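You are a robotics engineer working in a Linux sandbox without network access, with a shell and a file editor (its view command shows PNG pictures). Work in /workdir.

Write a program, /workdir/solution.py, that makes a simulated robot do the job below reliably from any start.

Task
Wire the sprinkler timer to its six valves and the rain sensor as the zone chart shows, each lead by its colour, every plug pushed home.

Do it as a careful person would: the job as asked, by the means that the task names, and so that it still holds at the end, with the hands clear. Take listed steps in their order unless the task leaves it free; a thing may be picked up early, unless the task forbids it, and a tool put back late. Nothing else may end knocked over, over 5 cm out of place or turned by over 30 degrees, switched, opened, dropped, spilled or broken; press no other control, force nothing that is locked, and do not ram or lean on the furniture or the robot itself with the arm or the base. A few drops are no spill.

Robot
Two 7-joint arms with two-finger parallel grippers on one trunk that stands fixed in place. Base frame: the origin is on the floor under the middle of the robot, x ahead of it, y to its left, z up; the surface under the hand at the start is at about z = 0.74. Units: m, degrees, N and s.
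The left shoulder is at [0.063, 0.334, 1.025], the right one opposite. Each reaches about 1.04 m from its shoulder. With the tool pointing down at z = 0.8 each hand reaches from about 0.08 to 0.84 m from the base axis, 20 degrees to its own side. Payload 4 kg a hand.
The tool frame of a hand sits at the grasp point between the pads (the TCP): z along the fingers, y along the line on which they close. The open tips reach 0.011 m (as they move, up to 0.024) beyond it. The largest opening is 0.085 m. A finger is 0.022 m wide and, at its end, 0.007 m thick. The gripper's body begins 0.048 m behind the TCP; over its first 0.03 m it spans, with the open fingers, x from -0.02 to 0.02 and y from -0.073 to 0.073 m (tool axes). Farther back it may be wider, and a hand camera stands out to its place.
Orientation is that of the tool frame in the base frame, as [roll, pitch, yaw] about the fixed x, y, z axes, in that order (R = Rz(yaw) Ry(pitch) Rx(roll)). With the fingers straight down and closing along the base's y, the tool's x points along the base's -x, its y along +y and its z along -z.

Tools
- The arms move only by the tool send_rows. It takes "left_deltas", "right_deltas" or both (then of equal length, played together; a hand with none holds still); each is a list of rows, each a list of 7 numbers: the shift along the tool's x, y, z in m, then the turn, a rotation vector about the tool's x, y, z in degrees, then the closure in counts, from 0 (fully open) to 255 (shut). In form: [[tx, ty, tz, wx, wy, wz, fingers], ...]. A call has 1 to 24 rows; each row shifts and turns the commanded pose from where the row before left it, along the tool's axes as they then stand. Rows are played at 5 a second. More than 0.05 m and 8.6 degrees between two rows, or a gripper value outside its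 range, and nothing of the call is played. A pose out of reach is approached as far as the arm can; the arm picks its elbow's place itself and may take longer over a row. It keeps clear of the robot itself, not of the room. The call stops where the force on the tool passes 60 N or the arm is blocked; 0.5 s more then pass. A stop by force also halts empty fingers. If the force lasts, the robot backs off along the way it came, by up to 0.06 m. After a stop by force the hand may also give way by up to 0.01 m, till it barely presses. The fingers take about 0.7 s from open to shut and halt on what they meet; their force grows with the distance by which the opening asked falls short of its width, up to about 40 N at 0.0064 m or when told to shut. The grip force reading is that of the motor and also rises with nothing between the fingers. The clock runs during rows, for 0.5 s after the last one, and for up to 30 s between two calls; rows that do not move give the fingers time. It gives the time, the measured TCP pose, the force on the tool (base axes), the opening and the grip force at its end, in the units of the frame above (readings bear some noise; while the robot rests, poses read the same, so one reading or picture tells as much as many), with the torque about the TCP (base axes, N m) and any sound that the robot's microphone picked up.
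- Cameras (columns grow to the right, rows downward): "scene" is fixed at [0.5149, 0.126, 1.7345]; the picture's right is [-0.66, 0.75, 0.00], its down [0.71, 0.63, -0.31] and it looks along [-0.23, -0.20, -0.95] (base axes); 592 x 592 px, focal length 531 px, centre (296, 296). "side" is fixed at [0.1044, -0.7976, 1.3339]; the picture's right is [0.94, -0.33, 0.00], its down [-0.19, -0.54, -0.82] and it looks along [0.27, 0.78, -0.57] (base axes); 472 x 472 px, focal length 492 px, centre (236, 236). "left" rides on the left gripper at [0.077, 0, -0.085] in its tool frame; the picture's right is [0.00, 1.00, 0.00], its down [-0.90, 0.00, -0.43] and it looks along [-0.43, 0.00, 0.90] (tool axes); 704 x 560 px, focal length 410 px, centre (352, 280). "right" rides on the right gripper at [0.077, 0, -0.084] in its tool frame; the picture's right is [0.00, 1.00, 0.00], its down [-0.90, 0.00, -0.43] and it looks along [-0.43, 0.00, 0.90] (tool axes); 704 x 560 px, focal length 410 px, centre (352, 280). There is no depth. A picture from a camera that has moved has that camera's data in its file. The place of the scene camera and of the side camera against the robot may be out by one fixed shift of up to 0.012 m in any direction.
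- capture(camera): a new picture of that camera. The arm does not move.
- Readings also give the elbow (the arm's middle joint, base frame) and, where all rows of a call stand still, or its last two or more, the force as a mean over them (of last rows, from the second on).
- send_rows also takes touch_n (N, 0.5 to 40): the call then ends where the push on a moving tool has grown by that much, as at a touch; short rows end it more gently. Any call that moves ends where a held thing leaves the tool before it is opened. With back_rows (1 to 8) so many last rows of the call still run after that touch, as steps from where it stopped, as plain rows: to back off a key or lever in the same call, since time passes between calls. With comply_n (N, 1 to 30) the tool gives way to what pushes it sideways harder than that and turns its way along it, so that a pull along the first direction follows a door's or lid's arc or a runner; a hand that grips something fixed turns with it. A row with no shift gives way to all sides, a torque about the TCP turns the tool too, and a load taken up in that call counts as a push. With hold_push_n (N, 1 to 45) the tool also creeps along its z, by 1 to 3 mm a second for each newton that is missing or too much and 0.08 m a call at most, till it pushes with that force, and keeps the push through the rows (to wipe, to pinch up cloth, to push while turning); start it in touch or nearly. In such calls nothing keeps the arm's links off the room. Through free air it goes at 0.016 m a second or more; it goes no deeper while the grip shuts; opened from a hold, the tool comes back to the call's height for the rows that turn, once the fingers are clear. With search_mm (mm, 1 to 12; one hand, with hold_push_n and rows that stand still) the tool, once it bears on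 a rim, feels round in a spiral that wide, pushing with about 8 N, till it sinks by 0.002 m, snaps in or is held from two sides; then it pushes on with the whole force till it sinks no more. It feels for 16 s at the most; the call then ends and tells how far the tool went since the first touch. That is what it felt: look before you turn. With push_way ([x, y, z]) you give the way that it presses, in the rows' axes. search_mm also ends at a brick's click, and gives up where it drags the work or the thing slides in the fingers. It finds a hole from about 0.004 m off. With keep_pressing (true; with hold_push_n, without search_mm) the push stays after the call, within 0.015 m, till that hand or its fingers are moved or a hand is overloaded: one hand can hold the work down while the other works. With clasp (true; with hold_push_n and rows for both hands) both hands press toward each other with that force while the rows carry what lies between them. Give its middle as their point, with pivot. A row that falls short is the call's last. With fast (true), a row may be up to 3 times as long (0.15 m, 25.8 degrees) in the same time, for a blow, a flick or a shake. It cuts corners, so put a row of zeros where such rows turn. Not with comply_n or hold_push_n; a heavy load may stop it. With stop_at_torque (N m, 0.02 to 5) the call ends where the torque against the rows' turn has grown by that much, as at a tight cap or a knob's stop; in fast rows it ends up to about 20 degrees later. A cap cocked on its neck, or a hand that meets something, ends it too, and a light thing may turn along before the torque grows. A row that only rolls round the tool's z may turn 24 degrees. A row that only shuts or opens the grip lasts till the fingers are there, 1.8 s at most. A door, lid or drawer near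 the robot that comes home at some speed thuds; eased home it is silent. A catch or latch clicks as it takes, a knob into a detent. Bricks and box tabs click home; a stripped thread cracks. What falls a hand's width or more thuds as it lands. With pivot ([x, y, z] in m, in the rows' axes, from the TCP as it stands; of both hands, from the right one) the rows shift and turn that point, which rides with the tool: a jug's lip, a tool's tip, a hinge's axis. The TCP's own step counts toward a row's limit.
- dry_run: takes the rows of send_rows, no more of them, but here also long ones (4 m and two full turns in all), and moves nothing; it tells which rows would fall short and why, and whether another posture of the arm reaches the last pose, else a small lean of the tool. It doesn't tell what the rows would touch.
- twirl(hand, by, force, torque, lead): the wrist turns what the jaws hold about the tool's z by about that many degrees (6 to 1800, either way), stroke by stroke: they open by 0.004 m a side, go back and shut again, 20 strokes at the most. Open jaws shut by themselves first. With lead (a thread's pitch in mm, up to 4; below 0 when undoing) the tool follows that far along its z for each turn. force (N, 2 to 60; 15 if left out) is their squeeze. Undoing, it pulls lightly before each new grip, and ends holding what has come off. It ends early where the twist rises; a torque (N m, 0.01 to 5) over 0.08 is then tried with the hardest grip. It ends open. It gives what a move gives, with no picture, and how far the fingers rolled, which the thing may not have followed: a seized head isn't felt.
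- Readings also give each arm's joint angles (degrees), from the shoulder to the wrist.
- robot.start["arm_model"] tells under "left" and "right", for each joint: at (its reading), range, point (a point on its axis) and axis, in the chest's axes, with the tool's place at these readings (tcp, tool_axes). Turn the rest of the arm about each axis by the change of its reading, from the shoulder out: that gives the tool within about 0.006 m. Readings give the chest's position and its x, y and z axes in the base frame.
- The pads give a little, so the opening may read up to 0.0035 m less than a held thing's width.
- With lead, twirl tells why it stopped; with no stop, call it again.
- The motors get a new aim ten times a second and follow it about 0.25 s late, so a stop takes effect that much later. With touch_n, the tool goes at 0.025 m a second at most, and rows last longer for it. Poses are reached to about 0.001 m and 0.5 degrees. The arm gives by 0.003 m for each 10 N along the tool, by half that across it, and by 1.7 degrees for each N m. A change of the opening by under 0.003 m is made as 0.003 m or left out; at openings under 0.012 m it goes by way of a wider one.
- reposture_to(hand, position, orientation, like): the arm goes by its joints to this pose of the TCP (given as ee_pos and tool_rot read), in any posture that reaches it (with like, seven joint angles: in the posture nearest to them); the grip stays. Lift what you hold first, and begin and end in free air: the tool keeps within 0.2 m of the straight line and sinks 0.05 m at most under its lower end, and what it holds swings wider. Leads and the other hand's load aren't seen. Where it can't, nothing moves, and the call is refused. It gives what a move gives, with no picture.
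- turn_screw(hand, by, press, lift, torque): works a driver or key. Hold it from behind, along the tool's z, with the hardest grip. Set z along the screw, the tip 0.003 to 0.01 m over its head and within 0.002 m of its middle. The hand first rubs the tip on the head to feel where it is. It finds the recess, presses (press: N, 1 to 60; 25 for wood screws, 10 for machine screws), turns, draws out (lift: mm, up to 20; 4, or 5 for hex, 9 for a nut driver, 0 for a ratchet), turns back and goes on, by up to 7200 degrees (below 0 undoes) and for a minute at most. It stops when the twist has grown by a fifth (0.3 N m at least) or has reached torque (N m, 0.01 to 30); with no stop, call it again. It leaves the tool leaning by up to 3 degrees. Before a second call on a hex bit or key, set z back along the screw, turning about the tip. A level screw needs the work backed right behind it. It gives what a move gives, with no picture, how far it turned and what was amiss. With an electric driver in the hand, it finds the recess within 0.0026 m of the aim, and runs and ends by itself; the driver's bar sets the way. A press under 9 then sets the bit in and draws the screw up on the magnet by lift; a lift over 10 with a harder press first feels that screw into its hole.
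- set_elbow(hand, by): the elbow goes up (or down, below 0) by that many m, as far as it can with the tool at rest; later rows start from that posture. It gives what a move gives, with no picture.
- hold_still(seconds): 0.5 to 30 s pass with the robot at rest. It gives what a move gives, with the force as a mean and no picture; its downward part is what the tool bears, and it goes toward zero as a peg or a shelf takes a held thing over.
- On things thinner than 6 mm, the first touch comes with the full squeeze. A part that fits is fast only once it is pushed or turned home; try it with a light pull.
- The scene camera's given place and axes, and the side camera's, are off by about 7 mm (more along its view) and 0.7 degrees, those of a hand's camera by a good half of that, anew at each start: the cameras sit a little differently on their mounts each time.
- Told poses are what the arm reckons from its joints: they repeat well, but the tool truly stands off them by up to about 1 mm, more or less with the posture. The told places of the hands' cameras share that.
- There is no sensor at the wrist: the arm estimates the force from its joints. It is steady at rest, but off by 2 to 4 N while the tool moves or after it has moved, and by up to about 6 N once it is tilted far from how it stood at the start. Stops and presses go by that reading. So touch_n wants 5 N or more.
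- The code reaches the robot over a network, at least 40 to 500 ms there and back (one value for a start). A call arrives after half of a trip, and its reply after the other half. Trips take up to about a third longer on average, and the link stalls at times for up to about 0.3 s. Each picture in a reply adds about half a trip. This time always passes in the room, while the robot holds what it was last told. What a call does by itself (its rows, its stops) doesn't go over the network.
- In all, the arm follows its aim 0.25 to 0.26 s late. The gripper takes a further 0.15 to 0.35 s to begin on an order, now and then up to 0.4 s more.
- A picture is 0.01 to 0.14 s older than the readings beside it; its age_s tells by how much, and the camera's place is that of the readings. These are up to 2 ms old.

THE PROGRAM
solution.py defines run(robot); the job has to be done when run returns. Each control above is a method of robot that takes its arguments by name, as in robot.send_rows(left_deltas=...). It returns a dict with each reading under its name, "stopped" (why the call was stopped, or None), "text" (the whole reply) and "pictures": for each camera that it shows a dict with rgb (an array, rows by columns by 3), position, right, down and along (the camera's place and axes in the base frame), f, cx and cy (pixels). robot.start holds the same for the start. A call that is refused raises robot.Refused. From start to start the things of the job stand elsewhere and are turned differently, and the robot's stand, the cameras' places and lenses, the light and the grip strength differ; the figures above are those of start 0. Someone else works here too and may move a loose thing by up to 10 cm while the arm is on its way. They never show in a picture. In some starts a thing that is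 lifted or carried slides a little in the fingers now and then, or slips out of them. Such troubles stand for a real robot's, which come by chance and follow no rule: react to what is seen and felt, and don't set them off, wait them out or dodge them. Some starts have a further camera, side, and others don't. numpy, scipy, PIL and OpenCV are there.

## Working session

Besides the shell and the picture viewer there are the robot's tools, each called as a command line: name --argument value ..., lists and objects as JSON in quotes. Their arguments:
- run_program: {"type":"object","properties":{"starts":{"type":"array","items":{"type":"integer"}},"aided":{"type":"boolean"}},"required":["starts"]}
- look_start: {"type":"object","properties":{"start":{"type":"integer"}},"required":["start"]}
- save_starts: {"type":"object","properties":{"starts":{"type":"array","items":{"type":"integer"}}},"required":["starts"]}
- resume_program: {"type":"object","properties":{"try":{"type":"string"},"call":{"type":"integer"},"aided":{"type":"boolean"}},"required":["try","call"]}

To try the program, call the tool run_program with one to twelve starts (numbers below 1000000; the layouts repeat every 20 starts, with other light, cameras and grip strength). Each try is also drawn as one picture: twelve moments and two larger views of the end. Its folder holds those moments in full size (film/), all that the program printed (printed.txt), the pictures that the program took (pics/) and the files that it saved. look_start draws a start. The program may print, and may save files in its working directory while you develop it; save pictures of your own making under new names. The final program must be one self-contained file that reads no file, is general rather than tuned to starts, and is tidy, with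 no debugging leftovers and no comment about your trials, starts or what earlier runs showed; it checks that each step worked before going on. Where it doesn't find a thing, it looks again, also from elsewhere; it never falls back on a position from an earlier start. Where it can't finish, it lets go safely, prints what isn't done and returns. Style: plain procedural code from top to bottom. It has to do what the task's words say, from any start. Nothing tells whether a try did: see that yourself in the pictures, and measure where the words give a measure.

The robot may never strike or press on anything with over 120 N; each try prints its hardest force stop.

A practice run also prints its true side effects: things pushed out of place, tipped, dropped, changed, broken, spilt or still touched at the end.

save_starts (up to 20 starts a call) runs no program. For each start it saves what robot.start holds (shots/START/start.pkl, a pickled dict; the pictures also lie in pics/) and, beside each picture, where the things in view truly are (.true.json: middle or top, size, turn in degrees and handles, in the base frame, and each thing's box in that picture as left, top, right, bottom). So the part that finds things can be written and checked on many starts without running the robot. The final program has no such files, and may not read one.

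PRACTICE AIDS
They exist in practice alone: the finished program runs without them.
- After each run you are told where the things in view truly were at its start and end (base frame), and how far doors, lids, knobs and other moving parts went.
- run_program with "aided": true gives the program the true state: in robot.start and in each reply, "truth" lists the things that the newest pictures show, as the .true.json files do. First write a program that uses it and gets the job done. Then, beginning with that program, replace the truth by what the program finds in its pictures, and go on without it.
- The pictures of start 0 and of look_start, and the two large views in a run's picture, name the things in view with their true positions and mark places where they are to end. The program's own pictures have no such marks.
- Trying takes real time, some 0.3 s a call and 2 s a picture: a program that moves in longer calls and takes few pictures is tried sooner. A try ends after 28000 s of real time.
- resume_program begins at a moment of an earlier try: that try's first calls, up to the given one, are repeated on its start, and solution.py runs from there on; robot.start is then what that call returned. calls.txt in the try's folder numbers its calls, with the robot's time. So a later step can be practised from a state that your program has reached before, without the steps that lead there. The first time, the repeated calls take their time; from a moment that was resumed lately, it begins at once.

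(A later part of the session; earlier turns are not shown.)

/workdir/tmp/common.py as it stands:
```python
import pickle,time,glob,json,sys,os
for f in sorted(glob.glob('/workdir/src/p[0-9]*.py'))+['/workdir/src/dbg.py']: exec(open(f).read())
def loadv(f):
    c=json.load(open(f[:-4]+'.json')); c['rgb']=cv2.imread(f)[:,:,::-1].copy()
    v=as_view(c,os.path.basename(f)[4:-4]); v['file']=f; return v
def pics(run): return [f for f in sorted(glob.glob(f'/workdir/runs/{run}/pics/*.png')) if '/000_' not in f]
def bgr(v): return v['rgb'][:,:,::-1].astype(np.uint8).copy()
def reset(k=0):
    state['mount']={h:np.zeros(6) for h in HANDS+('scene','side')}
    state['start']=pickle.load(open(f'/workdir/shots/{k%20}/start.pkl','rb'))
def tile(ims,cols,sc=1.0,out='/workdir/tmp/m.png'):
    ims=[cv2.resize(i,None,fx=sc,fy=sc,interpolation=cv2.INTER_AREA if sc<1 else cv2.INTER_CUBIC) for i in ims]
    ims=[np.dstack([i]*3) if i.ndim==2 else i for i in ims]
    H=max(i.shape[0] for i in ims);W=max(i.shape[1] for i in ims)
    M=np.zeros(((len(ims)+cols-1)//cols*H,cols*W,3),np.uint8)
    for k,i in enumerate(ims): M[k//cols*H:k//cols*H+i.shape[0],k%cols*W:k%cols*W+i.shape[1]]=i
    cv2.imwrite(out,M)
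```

run_program --starts '[38,22,45,47]' --aided true

```text
start 38: the program ran to its end; ended at 360 s after 172 calls; force stops 0; side effects: sz purple lead a is still touched; sz purple lead b is still touched; picture: runs/016_start38/film.png
truly, at the start (base frame, m): orange lead middle [0.292, -0.325, 0.752]; orange plug middle [0.275, -0.224, 0.755], turned -162.0 degrees; orange plug middle [0.311, -0.224, 0.755], turned -55.0 degrees; yellow lead middle [0.257, 0.342, 0.752]; yellow plug middle [0.238, 0.242, 0.755], turned -107.0 degrees; yellow plug middle [0.274, 0.242, 0.755], turned -67.0 degrees; red lead middle [0.326, 0.342, 0.752]; red plug middle [0.306, 0.241, 0.755], turned -50.0 degrees; red plug middle [0.342, 0.241, 0.755], turned -83.0 degrees; white lead middle [0.393, 0.341, 0.752]; white plug middle [0.374, 0.241, 0.755], turned -73.0 degrees; white plug middle [0.41, 0.24, 0.755], turned -31.0 degrees; green lead middle [0.36, -0.325, 0.752]; green plug middle [0.343, -0.224, 0.755], turned -77.0 degrees; green plug middle [0.379, -0.225, 0.755], turned 2.0 degrees; blue lead middle [0.462, 0.34, 0.752]
truly, at the end (base frame, m): orange lead middle [0.292, -0.325, 0.752]; orange plug middle [0.275, -0.224, 0.755], turned 73.0 degrees; orange plug middle [0.311, -0.224, 0.755], turned 49.0 degrees; yellow lead middle [0.257, 0.342, 0.752]; yellow plug middle [0.238, 0.242, 0.755], turned -133.0 degrees; yellow plug middle [0.274, 0.242, 0.755], turned -136.0 degrees; red lead middle [0.326, 0.342, 0.752]; red plug middle [0.306, 0.241, 0.755], turned -114.0 degrees; red plug middle [0.342, 0.241, 0.755], turned -135.0 degrees; white lead middle [0.38, -0.158, 0.876]; white plug middle [0.419, -0.105, 0.802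], turned 75.0 degrees; white plug middle [0.313, -0.137, 0.832], turned 94.0 degrees; green lead middle [0.36, -0.325, 0.752]; green plug middle [0.343, -0.224, 0.755], turned 61.0 degrees; green plug middle [0.378, -0.225, 0.755], turned -57.0 degrees; blue lead middle [0.462, 0.34, 0.752]

start 22: the program ran to its end; ended at 438 s after 226 calls; force stops 0; side effects: sz purple lead a is still touched; sz purple lead b is still touched; picture: runs/016_start22/film.png
truly, at the start (base frame, m): orange lead middle [0.304, -0.488, 0.752]; orange plug middle [0.282, -0.389, 0.755], turned -159.0 degrees; orange plug middle [0.318, -0.387, 0.755], turned -52.0 degrees; yellow lead middle [0.263, 0.189, 0.752]; yellow plug middle [0.252, 0.088, 0.755], turned -102.0 degrees; yellow plug middle [0.288, 0.09, 0.755], turned -62.0 degrees; red lead middle [0.331, 0.194, 0.752]; red plug middle [0.32, 0.092, 0.755], turned -46.0 degrees; red plug middle [0.356, 0.095, 0.755], turned -79.0 degrees; white lead middle [0.399, 0.199, 0.752]; white plug middle [0.388, 0.097, 0.755], turned -68.0 degrees; white plug middle [0.423, 0.099, 0.755], turned -26.0 degrees; green lead middle [0.372, -0.485, 0.752]; green plug middle [0.35, -0.386, 0.755], turned -74.0 degrees; green plug middle [0.386, -0.384, 0.755], turned 4.0 degrees; blue lead middle [0.467, 0.203, 0.752]
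truly, at the end (base frame, m): orange lead middle [0.304, -0.488, 0.752]; orange plug middle [0.282, -0.388, 0.755], turned 113.0 degrees; orange plug middle [0.318, -0.387, 0.755], turned 66.0 degrees; red lead middle [0.331, 0.194, 0.752]; red plug middle [0.32, 0.092, 0.755], turned 102.0 degrees; red plug middle [0.355, 0.095, 0.755], turned -86.0 degrees; white lead middle [0.392, -0.303, 0.881]; white plug middle [0.433, -0.251, 0.802], turned 76.0 degrees; white plug middle [0.323, -0.27, 0.83], turned 86.0 degrees; green lead middle [0.372, -0.485, 0.752]; green plug middle [0.35, -0.386, 0.755], turned 79.0 degrees; green plug middle [0.385, -0.384, 0.755], turned -56.0 degrees; blue lead middle [0.467, 0.203, 0.752]; blue plug middle [0.455, 0.102, 0.755], turned -30.0 degrees; blue plug middle [0.491, 0.104, 0.755], turned 179.0 degrees; purple lead middle [0.452, -0.381, 1.059]

start 45: the program ran to its end; ended at 349 s after 203 calls; force stops 0; side effects: sz purple lead a is still touched; sz purple lead b is still touched; picture: runs/016_start45/film.png
truly, at the start (base frame, m): orange lead middle [0.347, -0.476, 0.752]; orange plug middle [0.329, -0.376, 0.755], turned -161.0 degrees; orange plug middle [0.365, -0.375, 0.755], turned -54.0 degrees; yellow lead middle [0.302, 0.187, 0.752]; yellow plug middle [0.282, 0.088, 0.755], turned -107.0 degrees; yellow plug middle [0.318, 0.087, 0.755], turned -67.0 degrees; red lead middle [0.37, 0.187, 0.752]; red plug middle [0.35, 0.086, 0.755], turned -50.0 degrees; red plug middle [0.386, 0.086, 0.755], turned -83.0 degrees; white lead middle [0.438, 0.185, 0.752]; white plug middle [0.418, 0.085, 0.755], turned -73.0 degrees; white plug middle [0.454, 0.084, 0.755], turned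 -31.0 degrees; green lead middle [0.415, -0.475, 0.752]; green plug middle [0.397, -0.375, 0.755], turned -77.0 degrees; green plug middle [0.433, -0.375, 0.755], turned 2.0 degrees; blue lead middle [0.506, 0.184, 0.752]
truly, at the end (base frame, m): orange lead middle [0.347, -0.476, 0.752]; orange plug middle [0.329, -0.376, 0.755], turned 109.0 degrees; orange plug middle [0.365, -0.375, 0.755], turned 60.0 degrees; yellow lead middle [0.302, 0.187, 0.752]; yellow plug middle [0.282, 0.088, 0.755], turned 129.0 degrees; yellow plug middle [0.318, 0.087, 0.755], turned 109.0 degrees; red lead middle [0.37, 0.187, 0.752]; red plug middle [0.35, 0.086, 0.755], turned 82.0 degrees; red plug middle [0.385, 0.086, 0.755], turned -91.0 degrees; white lead middle [0.434, -0.286, 0.795]; white plug middle [0.522, -0.249, 0.802], turned 75.0 degrees; white plug middle [0.372, -0.256, 0.761], turned 60.0 degrees; green lead middle [0.415, -0.475, 0.752]; green plug middle [0.397, -0.375, 0.755], turned 71.0 degrees; green plug middle [0.433, -0.375, 0.755], turned 48.0 degrees; blue lead middle [0.506, 0.184, 0.752]

start 47: the program ran to its end; ended at 310 s after 156 calls; force stops 0; side effects: sz purple lead a is still touched; sz purple lead b is still touched; picture: runs/016_start47/film.png
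truly, at the start (base frame, m): orange lead middle [0.352, -0.378, 0.752]; orange plug middle [0.334, -0.277, 0.755], turned -162.0 degrees; orange plug middle [0.37, -0.277, 0.755], turned -54.0 degrees; yellow lead middle [0.318, 0.297, 0.752]; yellow plug middle [0.3, 0.197, 0.755], turned -106.0 degrees; yellow plug middle [0.336, 0.197, 0.755], turned -66.0 degrees; red lead middle [0.386, 0.298, 0.752]; red plug middle [0.368, 0.197, 0.755], turned -49.0 degrees; red plug middle [0.404, 0.197, 0.755], turned -82.0 degrees; white lead middle [0.454, 0.298, 0.752]; white plug middle [0.436, 0.197, 0.755], turned -72.0 degrees; white plug middle [0.472, 0.197, 0.755], turned -30.0 degrees; green lead middle [0.42, -0.377, 0.752]; green plug middle [0.402, -0.277, 0.755], turned -77.0 degrees; green plug middle [0.438, -0.277, 0.755], turned 2.0 degrees; blue lead middle [0.522, 0.298, 0.752]
truly, at the end (base frame, m): orange lead middle [0.352, -0.378, 0.752]; orange plug middle [0.334, -0.277, 0.755], turned 8.0 degrees; orange plug middle [0.37, -0.277, 0.755], turned 5.0 degrees; yellow lead middle [0.318, 0.297, 0.752]; yellow plug middle [0.3, 0.197, 0.755], turned -39.0 degrees; yellow plug middle [0.336, 0.197, 0.755], turned -29.0 degrees; red lead middle [0.386, 0.298, 0.752]; red plug middle [0.368, 0.197, 0.755], turned -4.0 degrees; red plug middle [0.404, 0.197, 0.755], turned -99.0 degrees; white lead middle [0.455, -0.21, 0.816]; white plug middle [0.496, -0.138, 0.802], turned 76.0 degrees; white plug middle [0.392, -0.178, 0.831], turned 96.0 degrees; green lead middle [0.42, -0.377, 0.752]; green plug middle [0.402, -0.277, 0.755], turned 4.0 degrees; green plug middle [0.438, -0.277, 0.755], turned -69.0 degrees; blue lead middle [0.522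, 0.298, 0.752]
```

```bash
cd /workdir; mkdir -p keep; for r in runs/016*; do cp -r $r keep/; echo "## $r"; grep "TRIAL\|REST\|FAILED\|DANGLE\|SEAT\|PUSH" $r/printed.txt | sed 's/  */ /g' | cut -c1-330; done; du -sh keep
```

```text
## runs/016_start22
DANGLE 0.5786 guess [0.4238 0.0964 0.884 ] across [-0.1736 -0.9848 0. ] [ 4. -0. -25.]
SEAT 0 [ 0.3337 1.3636 -1.2151] True [1.5, -1.0, 0.1]
TRIAL steps [0. 0. 0.] hover [0.323, -0.272, 0.845] [0.7363 1.3641] 16.0:1 13.6:1 12.5:3 11.9:5 9.9:6 9.1:8 8.2:13 7.4:17 4.0:13SNAP [-1.9, 4.1, 13.1] ([0.324, -0.27, 0.831], [0.809, 0.852], 0)
REST ([0.324, -0.27, 0.831], [0.809, 0.852], 0) PULL 0.9:-6 1.4:-12 4.5:-9 12.0:-1POP
TRIAL plain [0. 0. 0.] hover [0.323, -0.272, 0.847] [-0.3637 1.7641] 0.3:46SNAP [-8.9, -0.5, 46.4] ([0.324, -0.27, 0.83], [0.808, 0.852], 0)
REST ([0.324, -0.27, 0.83], [0.809, 0.852], 0) PULL 0.2:-7 1.8:-13 7.0:-4 12.5:-1POP
TRIAL search [0. 0. 0.] hover [0.324, -0.272, 0.848] [0.3363 1.5641] -0.0:1SNAP [-0.1, 0.0, 0.7] ([0.324, -0.27, 0.83], [0.809, 0.852], 0)
REST ([0.324, -0.27, 0.83], [0.809, 0.852], 0) PULL 0.6:-6 1.5:-12 4.0:-14 12.0:-1POP
TRIAL plain [0. 0.0015 0. ] hover [0.324, -0.27, 0.849] [0.0363 0.2641] 0.3:44SNAP [-8.1, -3.1, 44.4] ([0.324, -0.27, 0.83], [0.809, 0.852], 0)
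REST ([0.324, -0.27, 0.83], [0.809, 0.852], 0) PULL 0.8:-5 1.6:-12 4.2:-12 12.8:-1POP
TRIAL comply [0. 0.0015 0. ] hover [0.324, -0.271, 0.847] [-0.3637 0.0641] 15.8:0 13.6:-0 11.7:-0 10.1:2 8.6:3 7.4:6 6.9:9 5.8:12 5.1:16 2.4:14 0.8:14SNAP [-0.4, -1.2, 13.5] ([0.323, -0.27, 0.83], [0.809, 0.852], 0)
REST ([0.323, -0.27, 0.83], [0.809, 0.852], 0) PULL -0.0:-10 1.5:-14 7.7:-2POP
TRIAL fast [0. 0. 0.] hover [0.323, -0.271, 0.848] [0.4363 1.2641] -0.4:44SNAP [-5.9, 0.5, 43.6] ([0.324, -0.27, 0.83], [0.809, 0.852], 0)
REST ([0.324, -0.27, 0.83], [0.809, 0.852], 0)
DANGLE 0.9673 guess [ 0.4538 -0.3834 0.884 ] across [ 0.5736 0.8192 -0. ] [ 3. -0. -4.]
## runs/016_start38
DANGLE 0.4974 guess [0.4107 0.239 0.884 ] across [ 0.2588 -0.9659 0. ] [-6. -0. 23.]
SEAT 0 [-0.7352 -0.229 -1.1382] True [-3.5, 0.8, 3.0]
TRIAL steps [0. 0. 0.] hover [0.322, -0.133, 0.844] [3.3815 0.2515] 16.4:-1 13.8:-0 13.1:2 13.1:8 13.1:12 13.1:17 13.1:22 13.1:28 13.1:33 13.1:38 12.7:41 12.3:44 11.7:48 [-2.2, -7.5, 48.5] ([0.324, -0.133, 0.839], [0.817, 0.862], 6)
TRIAL plain [0. 0. 0.] hover [0.32, -0.133, 0.847] [0.7815 0.3515] 4.7:45 [-4.6, -3.7, 44.8] ([0.321, -0.133, 0.833], [0.81, 0.855], 7)
TRIAL search [0. 0. 0.] hover [0.319, -0.135, 0.847] [-4.8185 -4.3485] 2.7:-1SNAP [0.0, 0.2, -0.8] ([0.316, -0.138, 0.831], [0.809, 0.853], 5)
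REST ([0.316, -0.138, 0.831], [0.809, 0.853], 4) PULL 0.4:-5 0.1:-14 2.8:-12 9.7:-12 14.7:-13 18.3:-14 21.1:-15 23.5:-16 25.7:-17
DANGLE 0.9742 guess [ 0.4477 -0.2247 0.884 ] across [ 0.1736 0.9848 -0. ] [ 0. 0. -3.]
## runs/016_start45
DANGLE 0.6171 guess [0.4537 0.0838 0.884 ] across [-0.1736 -0.9848 0. ] [ 8. -0. -24.]
SEAT 0 [-0.111 -1.7256 -1.0031] True [0.4, -1.1, -2.5]
TRIAL steps [0. 0. 0.] hover [0.418, -0.284, 0.841] [17.6026 3.3222] 16.9:3 16.8:6 16.8:11 16.8:16 16.8:20 16.7:24 16.3:28 15.8:32 15.6:34 14.9:37 14.2:39 13.6:42 12.4:43 11.4:44 9.7:44 7.7:43 5.6:41 3.7:39 1.0:37 -1.6:35 [17.2, 2.8, 35.2] ([0.435, -0.282, 0.833], [0.814, 0.851], 51)
TRIAL plain [0. 0. 0.] hover [0.419, -0.285, 0.854] [0.6026 0.1222] -7.9:40 [-7.2, -0.8, 40.1] ([0.42, -0.284, 0.829], [0.814, 0.844], 66)
TRIAL search [0. 0. 0.] hover [0.42, -0.285, 0.854] [ 3.5026 -9.0778] -8.2:9 [2.3, 2.5, 9.0] ([0.423, -0.294, 0.829], [0.814, 0.844], 65)
TRIAL plain [0. 0.0015 0. ] hover [0.42, -0.283, 0.856] [ 1.0026 -0.5778] -8.3:44 [-6.2, -2.8, 44.2] ([0.42, -0.284, 0.829], [0.814, 0.844], 66)
TRIAL comply [0. 0.0015 0. ] hover [0.42, -0.283, 0.855] [0.8026 0.6222] 15.4:1 13.3:1 12.4:0 9.8:0 7.5:0 5.7:-0 3.6:-0 1.4:-0 -0.6:0 -1.9:0 -4.2:0 -6.7:1 -8.3:0 -8.3:5 -8.3:10 -8.3:14 -8.4:19 -8.4:24 -8.4:28 -8.4:33 [-5.8, -0.4, 32.7] ([0.42, -0.283, 0.829], [0.814, 0.844], 66)
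TRIAL fast [0. 0. 0.] hover [0.42, -0.285, 0.856] [ 0.7026 -0.1778] -8.4:21 [-4.5, -1.6, 20.9] ([0.42, -0.285, 0.829], [0.814, 0.844], 66)
DANGLE 0.8875 guess [ 0.5025 -0.3723 0.884 ] across [ 0.7071 0.7071 -0. ] [-1. -0. -1.]
## runs/016_start47
DANGLE 0.5911 guess [0.4724 0.1939 0.884 ] across [ 0.0872 -0.9962 0. ] [ 24. 0. -16.]
SEAT 0 [ 0.2145 -0.2506 -2.0168] True [-1.2, -2.3, -0.2]
TRIAL steps [0. 0. 0.] hover [0.393, -0.174, 0.84] [1.8791 0.5926] 17.3:3 15.8:5 15.5:7 14.8:10 14.0:14 13.5:17 12.8:20 12.0:23 8.3:20SNAP [-1.9, -1.0, 19.8] ([0.394, -0.174, 0.831], [0.809, 0.853], 2)
REST ([0.394, -0.174, 0.831], [0.809, 0.853], 2) PULL -0.0:-8 1.6:-14 4.9:-14 12.6:-16 15.2:-16 18.4:-17 20.9:-16 23.7:-17 26.8:-17
DANGLE 0.9838 guess [ 0.5068 -0.2771 0.884 ] across [ 0.2588 0.9659 -0. ] [-3. -0. -2.]
125M	keep
```

```bash
cd /workdir; cat > tmp/t12.py <<'E'
exec(open('/workdir/tmp/common.py').read())
import re
def dangles(run):
    L=open(f'/workdir/keep/{run}/printed.txt').read().split('\n')
    fs=[f for f in sorted(glob.glob(f'/workdir/keep/{run}/pics/*.png')) if '/000_' not in f]
    return L,fs
for run in ('016_start22',):
    L,fs=dangles(run)
    print([os.path.basename(f) for f in fs])
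    print('\n'.join(l[:150] for l in L if 'capture' in l or l.startswith(('--','DANGLE'))))
E
python tmp/t12.py | head -40; head -12 keep/016_start22/calls.txt
```

```text
['006_left.png', '010_left.png', '014_left.png', '018_left.png', '022_left.png', '029_right.png', '033_right.png', '037_right.png', '044_left.png', '049_left.png', '051_left.png', '057_left.png', '060_left.png', '063_right.png', '069_left.png', '070_right.png', '075_left.png', '080_left.png', '082_left.png', '086_left.png', '090_right.png', '093_right.png', '101_right.png', '105_right.png', '111_left.png', '112_right.png', '118_right.png', '128_right.png', '131_right.png', '142_right.png', '144_right.png', '146_right.png', '157_right.png', '159_right.png', '161_right.png', '172_right.png', '175_right.png', '177_right.png', '188_right.png', '200_right.png', '202_right.png', '212_right.png', '214_right.png', '216_right.png', '225_right.png', '229_right.png', '231_right.png', '236_right.png', '240_right.png', '243_left.png', '248_right.png', '249_left.png', '253_right.png', '257_right.png', '260_right.png', '263_right.png']
  #5 capture left
  #8 capture left
  #11 capture left
  #14 capture left
  #17 capture left
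  #22 capture right
  #25 capture right
  #28 capture right
--  pick
  #33 capture left
  #36 capture left
  #38 capture left
  #43 capture left
--  first_handover
  #45 capture left
  #48 capture right
  #53 capture left
  #54 capture right
--  catch
  #57 capture left
  #61 capture left
DANGLE 0.5786 guess [0.4238 0.0964 0.884 ] across [-0.1736 -0.9848  0.    ] [  4.  -0. -25.]
  #63 capture left
  #66 capture left
--  plug_port
  #69 capture right
  #72 capture right
--  second_handover
  #79 capture right
  #82 capture right
  #87 capture left
  #88 capture right
--  trials
--  pick
  #94 capture right
  #97 capture right
  #99 capture right
  #104 capture right
--  first_handover
1 1.0 s send_rows
2 9.7 s reposture_to
3 11.4 s reposture_to
4 12.8 s hold_still
5 13.2 s capture
6 15.9 s reposture_to
7 17.3 s hold_still
8 17.7 s capture
9 23.1 s reposture_to
10 24.5 s hold_still
11 24.9 s capture
12 30.3 s reposture_to
```

```bash
cd /workdir && cat mk.sh && wc -l src/* && cat src/p0_head.py src/p1_arm.py src/p2_cam.py
```

```text
#!/bin/bash
cd /workdir; cat src/p[0-9]*.py src/dbg.py "$@" > solution.py; python -m py_compile solution.py
   28 src/dbg.py
   42 src/p0_head.py
  126 src/p1_arm.py
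   40 src/p2_cam.py
  109 src/p3_board.py
   86 src/p4_colour.py
   82 src/p5_plug.py
   86 src/p6_grip.py
  156 src/p7_steps.py
  180 src/t_full.py
   31 src/t_run.py
   13 src/t_survey.py
   64 src/t_x.py
 1043 total
"""Wire the sprinkler timer to its valves and the rain sensor, lead by lead."""
import cv2
import numpy as np
from scipy.ndimage import map_coordinates
from scipy.optimize import least_squares
from scipy.spatial.transform import Rotation

X, Y, Z = np.eye(3)
HANDS = ("left", "right")
SIDE = {"left": 1, "right": -1}
OTHER = {"left": "right", "right": "left"}

WIDE, HALF_OPEN, NARROW, SHUT = 60, 120, 175, 255
WRIST = 0.31
CAMERA_PLACE, CAMERA_TILT = np.array([0.077, 0, -0.085]), 25.5

TABLE_Z = 0.74
PORT_PITCH, VALVE_PITCH, ROW_GAP = 0.036, 0.045, 0.108
PORT_HEIGHT, VALVE_HEIGHT = 0.050, 0.078
HANG_BEHIND = 0.06

state = {}


def unit(v):
    return np.asarray(v, float) / np.linalg.norm(v)


def frame(z, x):
    """The rotation whose z axis is z and whose x axis lies nearest to x."""
    z = unit(z)
    x = unit(x - np.dot(x, z) * z)
    return np.column_stack([x, np.cross(z, x), z])


def turn(axis, degrees):
    return Rotation.from_rotvec(unit(axis) * np.radians(degrees)).as_matrix()


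def heading(degrees):
    return turn(Z, degrees) @ X


# ---------------------------------------------------------------- arms

def arm_chain(hand, angles):
    """Tool place, tool axes, joint points and joint axes of an arm at these joint angles."""
    model = state["start"]["arm_model"][hand]
    chest = np.array(state["start"]["chest position"])
    rotation, shift, points, axes = np.eye(3), np.zeros(3), [], []
    for point, axis, change in zip(model["point"], model["axis"], angles - model["at"]):
        points.append(rotation @ (chest + point) + shift)
        axes.append(rotation @ unit(axis))
        step = turn(axes[-1], change)
        rotation, shift = step @ rotation, step @ (shift - points[-1]) + points[-1]
    tool_axes = frame(model["tool_axes"][2], np.array(model["tool_axes"][0]))
    return rotation @ (chest + model["tcp"]) + shift, rotation @ tool_axes, np.array(points), np.array(axes)


def posture(hand, place, axes, swivel=0):
    """Joint angles with the elbow up for a tool pose, or None where it is out of comfortable reach."""
    model = state["start"]["arm_model"][hand]
    wrist = place - WRIST * axes[:, 2]
    outward = wrist - model["point"][1] - state["start"]["chest position"]
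    if not 0.255 < np.linalg.norm(outward) < 0.72:
        return None
    angles = np.array([-SIDE[hand] * np.degrees(np.arctan2(outward[1], outward[0])), 30, swivel, 95, 0, 50, 0.0])
    for _ in range(80):
        now_place, now_axes, points, joint_axes = arm_chain(hand, angles)
        now_wrist = now_place - WRIST * now_axes[:, 2]
        error = np.append(wrist - now_wrist, 0.3 * Rotation.from_matrix(axes @ now_axes.T).as_rotvec())
        if np.linalg.norm(error) < 1e-3:
            break
        jacobian = np.vstack([np.cross(joint_axes, now_wrist - points).T, 0.3 * joint_axes.T])
        jacobian[:, 2] = 0
        step = np.degrees(jacobian.T @ np.linalg.solve(jacobian @ jacobian.T + 1e-5 * np.eye(6), error))
        angles += step * min(1, 20 / np.abs(step).max())
    else:
        return None
    if abs(wrap(angles[4])) > 120:
        angles[4:] = angles[4] + 180, -angles[5], angles[6] + 180
    angles = wrap(angles)
    low, high = np.array(model["range"]).T
    return angles if np.all((angles > low + 2) & (angles < high - 2)) else None


def wrap(degrees):
    return (degrees + 180) % 360 - 180


def note(reply):
    state["reading"] = reply
    return reply


def pose(hand):
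    reading = state["reading"]
    axes = Rotation.from_euler("xyz", reading[hand + "_tool_rot"], degrees=True).as_matrix()
    return np.array(reading[hand + "_ee_pos"], float), axes


def swing(robot, hand, place, axes):
    """Go to a pose by the joints, which also sets the elbow and the wrist right."""
    for swivel in (0, -25, 25, -50, 50):
        angles = posture(hand, place, axes, swivel)
        if angles is None:
            continue
        try:
            note(robot.reposture_to(hand=hand, position=place.tolist(), like=angles.tolist(),
                                    orientation=Rotation.from_matrix(axes).as_euler("xyz", degrees=True).tolist()))
        except robot.Refused:
            continue
        return np.linalg.norm(pose(hand)[0] - place) < 0.01
    return False


def look(robot, hand):
    return as_view(robot.capture(camera=hand)["pictures"][hand], hand)


def viewpoint(target, distance, azimuth, tilt):
    """The tool pose whose camera looks at a target from this distance, azimuth and tilt off the vertical."""
    back = turn(heading(azimuth + 90), tilt) @ Z
    axes = frame(-back, heading(azimuth)) @ turn(Y, CAMERA_TILT)
    return target + distance * back - axes @ CAMERA_PLACE, axes


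def look_at(robot, hand, target, distance, azimuth, tilt):
    """A picture of the target, with the hand leaning as far as the arm's reach asks; None if there is no way."""
    place, axes = viewpoint(target, distance, azimuth, tilt)
    shoulder = state["start"]["arm_model"][hand]["point"][1]
    for lean in (0, 8, -8, 16, -16, 24, -24, 32, -32):
        leaning = turn(np.cross(Z, shoulder - target), lean)
        if swing(robot, hand, target + leaning @ (place - target), leaning @ axes):
            note(robot.hold_still(seconds=0.5))
            return look(robot, hand)
    return None


def move(robot, goals, speed=0.2, **options):
    """Take the hands in straight lines to their goals, {hand: (place, axes)}, starting and ending gently."""
    paths = {}
    for hand, (place, axes) in goals.items():
        now_place, now_axes = pose(hand)
        paths[hand] = now_axes, place - now_place, Rotation.from_matrix(now_axes.T @ axes).as_rotvec()
    steps = max(max(np.linalg.norm(shift) / (0.2 * speed), np.degrees(np.linalg.norm(twist)) / 8)
                for _, shift, twist in paths.values())
    pace = np.convolve(np.ones(int(steps) + 1), np.ones(min(4, int(steps) + 1)))
    done = np.append(0, np.cumsum(pace)) / pace.sum()
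    rows = {hand: [[*map(float, shift * share @ axes @ Rotation.from_rotvec(twist * before).as_matrix()),
                    *map(float, np.degrees(twist * share)), state["fingers"][hand]]
                   for before, share in zip(done, np.diff(done))]
            for hand, (axes, shift, twist) in paths.items()}
    for first in range(0, len(done) - 1, 24):
        reply = note(robot.send_rows(**{hand + "_deltas": rows[hand][first:first + 24] for hand in rows}, **options))
        if reply["stopped"]:
            return False
    return all(np.linalg.norm(pose(hand)[0] - goals[hand][0]) < 0.03 for hand in goals)


def set_fingers(robot, hand, closure):
    state["fingers"][hand] = closure
    note(robot.send_rows(**{hand + "_deltas": [[0, 0, 0, 0, 0, 0, closure]]}))


def has_plug(hand):
    return state["fingers"][hand] == SHUT and 0.011 < state["reading"][hand + "_width"] < 0.015


# ---------------------------------------------------------------- pictures

def as_view(picture, hand):
    axes = np.column_stack([picture["right"], picture["down"], picture["along"]])
    rgb = np.asarray(picture["rgb"], np.float32)
    return {"hand": hand, "rgb": rgb, "light": rgb.max(axis=2),
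            "place": np.array(picture["position"], float), "axes": Rotation.from_matrix(axes).as_matrix(),
            "f": picture["f"], "centre": np.array([picture["cx"] - 0.5, picture["cy"] - 0.5])}


def camera_pose(view, mount=None):
    """Place and axes of a view's camera, corrected for the error of its mount."""
    mount = state["mount"][view["hand"]] if mount is None else mount
    return view["place"] + view["axes"] @ mount[:3], view["axes"] @ Rotation.from_rotvec(mount[3:]).as_matrix()


def project(view, points, mount=None):
    place, axes = camera_pose(view, mount)
    local = (np.asarray(points) - place) @ axes
    return view["centre"] + view["f"] * local[..., :2] / np.maximum(local[..., 2:], 1e-3)


def sight(view, pixel):
    """The camera's place and the direction in which it sees a pixel."""
    place, axes = camera_pose(view)
    return place, unit(axes @ np.append((np.asarray(pixel) - view["centre"]) / view["f"], 1))


def level_grid(middle, half, step):
    """Points of a level square round a middle; the first index runs along x, the second along y."""
    ticks = np.arange(-round(half / step), round(half / step) + 1) * step
    return middle + ticks[:, None, None] * X + ticks[None, :, None] * Y


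def sample(view, image, points):
    """An image of this view, read at the places where the points appear."""
    pixels = project(view, points).astype(np.float32)
    return cv2.remap(image, pixels[..., 0], pixels[..., 1], cv2.INTER_LINEAR)
```

```bash
cd /workdir && cat src/p3_board.py src/p4_colour.py
```

```text
# ---------------------------------------------------------------- the board

def socket_points(board):
    """The seven timer ports, then the seven valve sockets, each row from left to right."""
    x, y, z, yaw = board
    ahead, left = heading(yaw), heading(yaw + 90)
    steps = np.arange(3, -4, -1)[:, None]
    ports = ahead * ROW_GAP / 2 + steps * PORT_PITCH * left + PORT_HEIGHT * Z
    valves = -ahead * ROW_GAP / 2 + steps * VALVE_PITCH * left + VALVE_HEIGHT * Z
    return np.vstack([ports, valves]) + [x, y, z]


def hole_score(view, grid):
    """How much darker each grid point is than the darkest part of a small ring round it."""
    step = grid[1, 0, 0] - grid[0, 0, 0]
    light = cv2.GaussianBlur(sample(view, view["light"], grid), (0, 0), 0.0008 / step)
    reach = round(0.0055 / step)
    ring = np.zeros((2 * reach + 1,) * 2, np.uint8)
    cv2.circle(ring, (reach, reach), reach, 1)
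    around = cv2.erode(light, ring)
    return np.maximum(around - light, 0) / (around + 30)


def find_board(view):
    """The board's rough place [x, y, z, yaw] from the pattern of its holes, or None."""
    place, ray = sight(view, view["centre"])
    middle = place + ray * (TABLE_Z - place[2]) / ray[2]
    maps = []
    for height in (PORT_HEIGHT, VALVE_HEIGHT):
        grid = level_grid(middle + height * Z, 0.36, 0.001)
        score = np.minimum(hole_score(view, grid) / 0.3, 1)
        maps.append(cv2.GaussianBlur(cv2.dilate(score, np.ones((9, 9))), (0, 0), 2)[::2, ::2])
    best, board = 6.0, None
    for yaw in np.arange(-45, 46):
        shifts = np.round(socket_points([0, 0, 0, yaw])[:, :2] / 0.002).astype(int)
        total = sum(np.roll(maps[i // 7], -shift, axis=(0, 1)) for i, shift in enumerate(shifts))
        i, j = np.unravel_index(total.argmax(), total.shape)
        if total[i, j] > best:
            best, board = total[i, j], np.array([*grid[2 * i, 2 * j, :2], TABLE_Z, yaw])
    return board


def find_hole(view, guess, radius):
    """The pixel at which a socket's hole is seen near the guessed place, or None."""
    grid = level_grid(guess, radius + 0.007, 0.0005)
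    score = hole_score(view, grid)
    score[np.linalg.norm(grid - guess, axis=2) > radius] = 0
    if score.max() < 0.15:
        return None
    peak = grid[np.unravel_index(score.argmax(), score.shape)]
    weight = np.maximum(score - score.max() / 2, 0) * (np.linalg.norm(grid - peak, axis=2) < 0.004)
    return project(view, (grid * weight[..., None]).sum(axis=(0, 1)) / weight.sum())


def fit_board(views, board):
    """Fit the board, both camera mounts and the small offset between the arms to the holes seen in the views."""
    def unpack(values):
        mounts = {"left": values[:6], "right": values[6:12]}
        return mounts, {hand: board + np.append(values[12:15] + SIDE[hand] * values[16:], 100 * values[15])
                        for hand in HANDS}

    def misfit(values):
        mounts, boards = unpack(values)
        points = {hand: socket_points(boards[hand]) for hand in HANDS}
        errors = [project(view, points[view["hand"]][i], mounts[view["hand"]]) - pixel for view, i, pixel in seen]
        return np.concatenate(errors + [values[:12] / 0.008, values[16:] / 0.0005])

    values = np.zeros(19)
    for radius in (0.013, 0.006, 0.003):
        boards = unpack(values)[1]
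        seen = [(view, i, find_hole(view, point, radius))
                for view in views for i, point in enumerate(socket_points(boards[view["hand"]]))]
        seen = [entry for entry in seen if entry[2] is not None]
        if min(sum(view["hand"] == hand for view, _, _ in seen) for hand in HANDS) < 20:
            return False
        values = least_squares(misfit, values, loss="soft_l1", f_scale=0.7, x_scale=0.001).x
        state["mount"], state["board"] = unpack(values)
    return np.median(np.abs(misfit(values))) < 1


def timer_face(view, board, margin, step):
    """The print on the timer's top, seen from straight above, with a margin round it."""
    ahead = np.arange(-round((0.036 + margin) / step), round((0.036 + margin) / step) + 1) * step
    across = np.arange(-round((0.13 + margin) / step), round((0.13 + margin) / step) + 1) * step
    middle = socket_points(board)[3] + 0.0075 * heading(board[3])
    points = middle + ahead[:, None, None] * heading(board[3]) + across[:, None] * heading(board[3] + 90)
    shade = np.log(sample(view, view["rgb"].mean(axis=2), points) + 20)
    return cv2.GaussianBlur(shade, (0, 0), 0.001 / step) - cv2.GaussianBlur(shade, (0, 0), 0.004 / step)


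def follow_board(view):
    """Find the timer's print again in a new view and update the board's place; False if it is not seen."""
    board = state["board"][view["hand"]]
    for reach, step, angles in ((0.15, 0.002, np.arange(-30, 31, 1.5)), (0.004, 0.0005, np.arange(-1.2, 1.3, 0.2))):
        known = timer_face(*state["face"], 0, step)
        turned = [board + [0, 0, 0, angle] for angle in angles]
        scores = np.array([cv2.matchTemplate(timer_face(view, guess, reach, step), known, cv2.TM_CCOEFF_NORMED)
                           for guess in turned])
        k, i, j = np.unravel_index(scores.argmax(), scores.shape)
        board = turned[k] + np.append(turn(Z, turned[k][3]) @ [i * step - reach, j * step - reach, 0], 0)
    dbg("FOLLOW", scores.max(), (board - state["board"][view["hand"]]) * [1000, 1000, 1000, 1])
    if scores.max() < 0.3:
        return False
    change = board - state["board"][view["hand"]]
    if np.hypot(*change[:2]) > 0.0015 or abs(change[3]) > 0.7:
        state["board"] = {hand: state["board"][hand] + change for hand in HANDS}
    return True


# ---------------------------------------------------------------- colours and the chart

def chroma(rgb, hand):
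    """White-balanced colours as complex numbers: the angle is the hue, the length the saturation."""
    hue, saturation, _ = cv2.split(cv2.cvtColor(np.float32(rgb / state["white"][hand]), cv2.COLOR_RGB2HSV))
    return saturation * np.exp(1j * np.radians(hue))


def read_caps(views):
    """Balance each camera on the timer's white top, then take the colours of the seven valve caps."""
    ring = np.array([heading(angle) for angle in range(0, 360, 15)])
    tops, caps = {hand: [] for hand in HANDS}, []
    for view in views:
        points = socket_points(state["board"][view["hand"]])[:, None]
        tops[view["hand"]].extend(sample(view, view["rgb"], points[:7] + 0.006 * ring).reshape(-1, 3))
        caps.append(np.median(sample(view, view["rgb"], points[7:] + 0.009 * ring), axis=1))
    state["white"] = {}
    for hand in HANDS:
        top = np.array([rgb for rgb in tops[hand] if rgb.min() > 40])
        top = top[top.max(axis=1) <= max(248, np.percentile(top.max(axis=1), 10))]
        state["white"][hand] = 255 * np.median(top / top.max(axis=1, keepdims=True), axis=0)
    colours = np.concatenate([chroma(cap[None], view["hand"]) for cap, view in zip(caps, views)])
    least_glare = np.take_along_axis(colours, np.argsort(np.abs(colours), axis=0)[len(views) // 2:], axis=0)
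    colours = np.median(least_glare.real, axis=0) + 1j * np.median(least_glare.imag, axis=0)
    state["colours"] = np.where(np.abs(colours) < 0.2, 0, colours)


def is_white(valve):
    return state["colours"][valve] == 0


def likeness(view, valve):
    """For each pixel, from 0 to 1: is its colour nearer to this valve's cap than to other caps and the background?"""
    def distance(samples):
        return np.abs(palette[:, None] - np.ravel(samples)).min(axis=1)

    colours = chroma(cv2.GaussianBlur(view["rgb"], (0, 0), 0.7), view["hand"])
    index = np.int32(np.round(50 + 50 * colours.real) * 101 + np.round(50 + 50 * colours.imag))
    palette = (np.arange(-50, 51)[:, None] + 1j * np.arange(-50, 51)).ravel() / 50
    shades = np.outer(state["colours"], np.linspace(0.65, 1.15, 9))
    own = distance(shades[valve])
    lit = np.clip((view["light"] - 25) / 15, 0, 1)
    common = palette[(np.bincount(index[lit > 0], minlength=len(palette)) > 0.002 * index.size)
                     & (own > (0.2 if is_white(valve) else 0.06))]
    rivals = distance(np.concatenate([np.delete(shades, valve, axis=0).ravel(), common]))
    if is_white(valve):
        lit = np.clip((view["light"] / np.percentile(view["light"], 75) - 0.6) / 0.2, 0, 1)
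    return np.float32(np.clip(0.5 + (rivals - own) / 0.1, 0, 1)[index] * lit)


def find_bar(view, valve):
    """Middle and direction, in pixels, of the chart's bar in this valve's colour, or None."""
    mask = cv2.morphologyEx(np.uint8(likeness(view, valve) > 0.4), cv2.MORPH_OPEN, np.ones((4, 4)))
    board = state["board"][view["hand"]]
    bars = []
    for outline in cv2.findContours(mask, cv2.RETR_EXTERNAL, cv2.CHAIN_APPROX_NONE)[0]:
        middle, size, angle = cv2.minAreaRect(outline)
        place, ray = sight(view, middle)
        behind = (place + ray * (TABLE_Z - place[2]) / min(ray[2], -0.01) - board[:3]) @ heading(board[3])
        if max(size) > max(40, 3.5 * min(size)) and behind > ROW_GAP:
            bars.append((cv2.contourArea(outline), middle, angle + 90 * (size[1] > size[0])))
    return max(bars)[1:] if bars else None


def read_chart(view):
    """For the ports from left to right, the valve whose colour the chart shows in that row; None if unclear."""
    whites = [valve for valve in range(7) if is_white(valve)]
    bars = {valve: find_bar(view, valve) for valve in range(7) if valve not in whites}
    if len(whites) > 1 or None in bars.values():
        return None
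    angles = np.array([angle for _, angle in bars.values()])
    slant = np.angle(np.exp(2j * np.radians(angles)).sum()) / 2
    down = np.array([-np.sin(slant), np.cos(slant)])
    down *= -np.sign(down @ (Z @ view["axes"])[:2])
    order = sorted(bars, key=lambda valve: down @ bars[valve][0])
    gaps = np.diff([down @ bars[valve][0] for valve in order])
    gaps = gaps / np.median(gaps)
    wide = np.flatnonzero(gaps > 1.5)
    if np.abs(wrap(2 * (angles - np.degrees(slant)))).max() > 20 or np.abs(gaps - gaps.round().clip(1, 2)).max() > 0.3:
        return None
    if len(wide) > len(whites):
        return None
    white_row = wide[0] + 1 if len(wide) else len(order)
    return order[:white_row] + whites + order[white_row:]
```

```bash
cd /workdir && cat src/p5_plug.py src/p6_grip.py
```

```text
# ---------------------------------------------------------------- finding plugs

def plug_pattern():
    """Points of a plug's outline as (along the pin, across, weight): inside counts for, outside against."""
    inside = [(a, b) for a in (-10, -6, -2, 2, 6, 10) for b in (-4.5, 0, 4.5)]
    inside += [(a, 0) for a in (-15, -19, -23, -27, -31)]
    outside = [(a, b) for a in (-9, -3, 3, 9) for b in (-11, 11)]
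    outside += [(a, b) for a in (-26, -21, -17, 17, 21) for b in (-6.5, 6.5)] + [(28, -2), (28, 2)]
    return np.array([(a / 1000, b / 1000, 1 / len(inside)) for a, b in inside]
                    + [(a / 1000, b / 1000, -1 / len(outside)) for a, b in outside])


def match_at(view, points):
    return map_coordinates(view["match"], np.moveaxis(project(view, points), -1, 0)[::-1], order=1)


def plug_score(view, centres, pin):
    """For each centre, up to 1, how well a plug there with its pin along this direction fits the view."""
    along, across, weight = plug_pattern().T
    sideways = np.cross(pin, centres - view["place"])
    sideways /= np.linalg.norm(sideways, axis=1, keepdims=True)
    points = centres[:, None] + along[:, None] * pin + across[:, None] * sideways[:, None]
    return match_at(view, points) @ weight


def mark_colour(view, valve, distance):
    """Store with the view how well each pixel matches a lead's colour, blurred by 1 mm at this distance."""
    view["match"] = cv2.GaussianBlur(likeness(view, valve), (0, 0), 0.001 * view["f"] / distance)
    return view


def box_grid(middle, half, step):
    ticks = [np.arange(-round(reach / step), round(reach / step) + 1) * step for reach in half]
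    return middle + np.stack(np.meshgrid(*ticks, indexing="ij"), axis=-1).reshape(-1, 3)


def best_plug(views, centres, pins):
    """Score, centre and pin direction of the candidate that fits all the views best."""
    for view in views:
        centres = centres[match_at(view, centres) > 0.5]
    if not len(centres):
        return 0, None, None
    scores = np.array([np.mean([plug_score(view, centres, pin) for view in views], axis=0) for pin in pins])
    i, j = np.unravel_index(scores.argmax(), scores.shape)
    return scores[i, j], centres[j], pins[i]


def cable_score(view, centre, pin):
    """Up to 1, how well a thin line of the lead's colour runs on from the back of a lying plug."""
    best = 0
    for bend in range(-12, 13):
        ways = np.array([turn(Z, bend * step) @ -pin for step in range(12)])
        line = centre - 0.022 * pin - 0.003 * Z + np.cumsum(0.004 * ways, axis=0)
        beside = 0.006 * np.cross(Z, ways)
        flanks = np.maximum(match_at(view, line + beside), match_at(view, line - beside))
        best = max(best, np.mean(match_at(view, line) - flanks))
    return best


def lying_plugs(view, middle, half):
    """The plugs that lie within a square in this view, best first, as (score, centre, pin direction)."""
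    centres = box_grid(middle, (half, half, 0), 0.002)
    for step in (X, -X, Y, -Y):
        centres = centres[match_at(view, centres + 0.003 * step) > 0.5]
    if not len(centres):
        return []
    pins = np.array([heading(angle) for angle in range(0, 360, 10)])
    scores = np.array([plug_score(view, centres, pin) for pin in pins])
    found = []
    while scores.max() > 0.55 and len(found) < 12:
        i, j = np.unravel_index(scores.argmax(), scores.shape)
        near = np.linalg.norm(centres - centres[j], axis=1) < 0.014
        options = []
        for pin in (pins[i], -pins[i]):
            score, centre, pin = best_plug([view], box_grid(centres[j], (0.004, 0.004, 0), 0.001),
                                           [turn(Z, angle) @ pin for angle in range(-12, 13, 3)])
            options.append(((2 * score + cable_score(view, centre, pin)) / 3, centre, pin))
        found.append(max(options, key=lambda option: option[0]))
        scores[:, near] = 0
    return sorted([plug for plug in found if plug[0] > 0.6], key=lambda plug: -plug[0])[:2]


# ---------------------------------------------------------------- grips and meeting places

def pick_grip(centre, pin, approach):
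    """The tool pose that holds a plug crosswise by its front half, with the camera on the cable's side."""
    return centre + 0.014 * pin - 0.0185 * approach, frame(approach, -pin)


def catch_grip(centre, pin, approach):
    """The same, but deeper between the fingers and with the camera on the pin's side."""
    return centre + 0.014 * pin - 0.005 * approach, frame(approach, pin)


def rear_grip(centre, pin, camera_side):
    """The tool pose that holds a plug by its rear half, pin first, as for pushing it in."""
    return centre - 0.021 * pin, frame(pin, camera_side)


def shifted(tool_pose, shift):
    return tool_pose[0] + shift, tool_pose[1]


def backed(tool_pose, distance):
    return shifted(tool_pose, -distance * tool_pose[1][:, 2])


def arm_line(hand, place, axes):
    """Points along an arm from its foot to its hand, or None where the pose is out of comfortable reach."""
    angles = posture(hand, place, axes)
    if angles is None or angles[3] > 135:
        return None
    corners = [*arm_chain(hand, angles)[2][[0, 1, 3, 5]], place - 0.2 * axes[:, 2]]
    return np.concatenate([np.linspace(a, b, 8) for a, b in zip(corners, corners[1:])])


def clearance(poses):
    lines = [arm_line(hand, *poses[hand]) for hand in HANDS]
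    if any(line is None for line in lines):
        return 0
    return np.linalg.norm(lines[0][:, None] - lines[1], axis=2).min()


def lying_grip(hand, centre, pin):
    """The least lean with which a hand reaches a lying plug, and the tool pose; the pose is None if there is none."""
    outward = centre - state["start"]["arm_model"][hand]["point"][1]
    for lean in sorted(range(-18, 19, 3), key=abs):
        grip = pick_grip(centre + 0.0003 * abs(lean) * Z, pin, turn(np.cross(Z, outward), lean) @ -Z)
        if posture(hand, *grip) is not None:
            return abs(lean), grip
    return 90, None


def crosswise(feeder, ahead, pin=-Z):
    """The direction in which the feeding hand points when the other one faces this way."""
    return SIDE[feeder] * unit(np.cross(pin, ahead))


def side_meeting(feeder, far_plug):
    """Where, beside the board, the first plug changes hands: its place and pin, and the way the taker faces."""
    taker, side, board = OTHER[feeder], SIDE[feeder], state["board"][feeder]
    roomy = np.array([0.5, board[1] + 0.25 * side, 0])
    for share in np.linspace(0, 1, 11):
        for angle in range(-10, 51, 5):
            ahead = heading(side * angle)
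            across = crosswise(feeder, ahead)
            pin = turn(np.cross(ahead, Z), 55) @ -Z
            centre = ((1 - share) * (far_plug + HANG_BEHIND * ahead) + share * roomy) * [1, 1, 0] + 0.895 * Z
            taking = rear_grip(centre, pin, ahead)
            catching = catch_grip(centre - HANG_BEHIND * ahead, -Z, across)
            stages = [(pick_grip(centre, pin, across), taking), (catching, shifted(taking, 0.28 * Z)),
                      (shifted(catching, 0.1 * Z), shifted(taking, 0.28 * Z)),
                      (backed(catching, 0.11), shifted(taking, 0.28 * Z))]
            if (side * (centre - board[:3])[1] > 0.2
                    and all(clearance({feeder: a, taker: b}) > 0.21 for a, b in stages)):
                dbg("MEET", share, angle, centre)
                return centre, pin, ahead
    return None


def high_meeting(feeder, port):
    """The same for the second plug: above the plugged leads, leaning so that both hands come from above."""
    ahead = heading(-15 * SIDE[feeder])
    across = crosswise(feeder, ahead)
    centre = (port - 0.11 * ahead - 0.04 * across) * [1, 1, 0] + 1.02 * Z
    return centre, turn(np.cross(Z, across), 40) @ -Z, ahead
```

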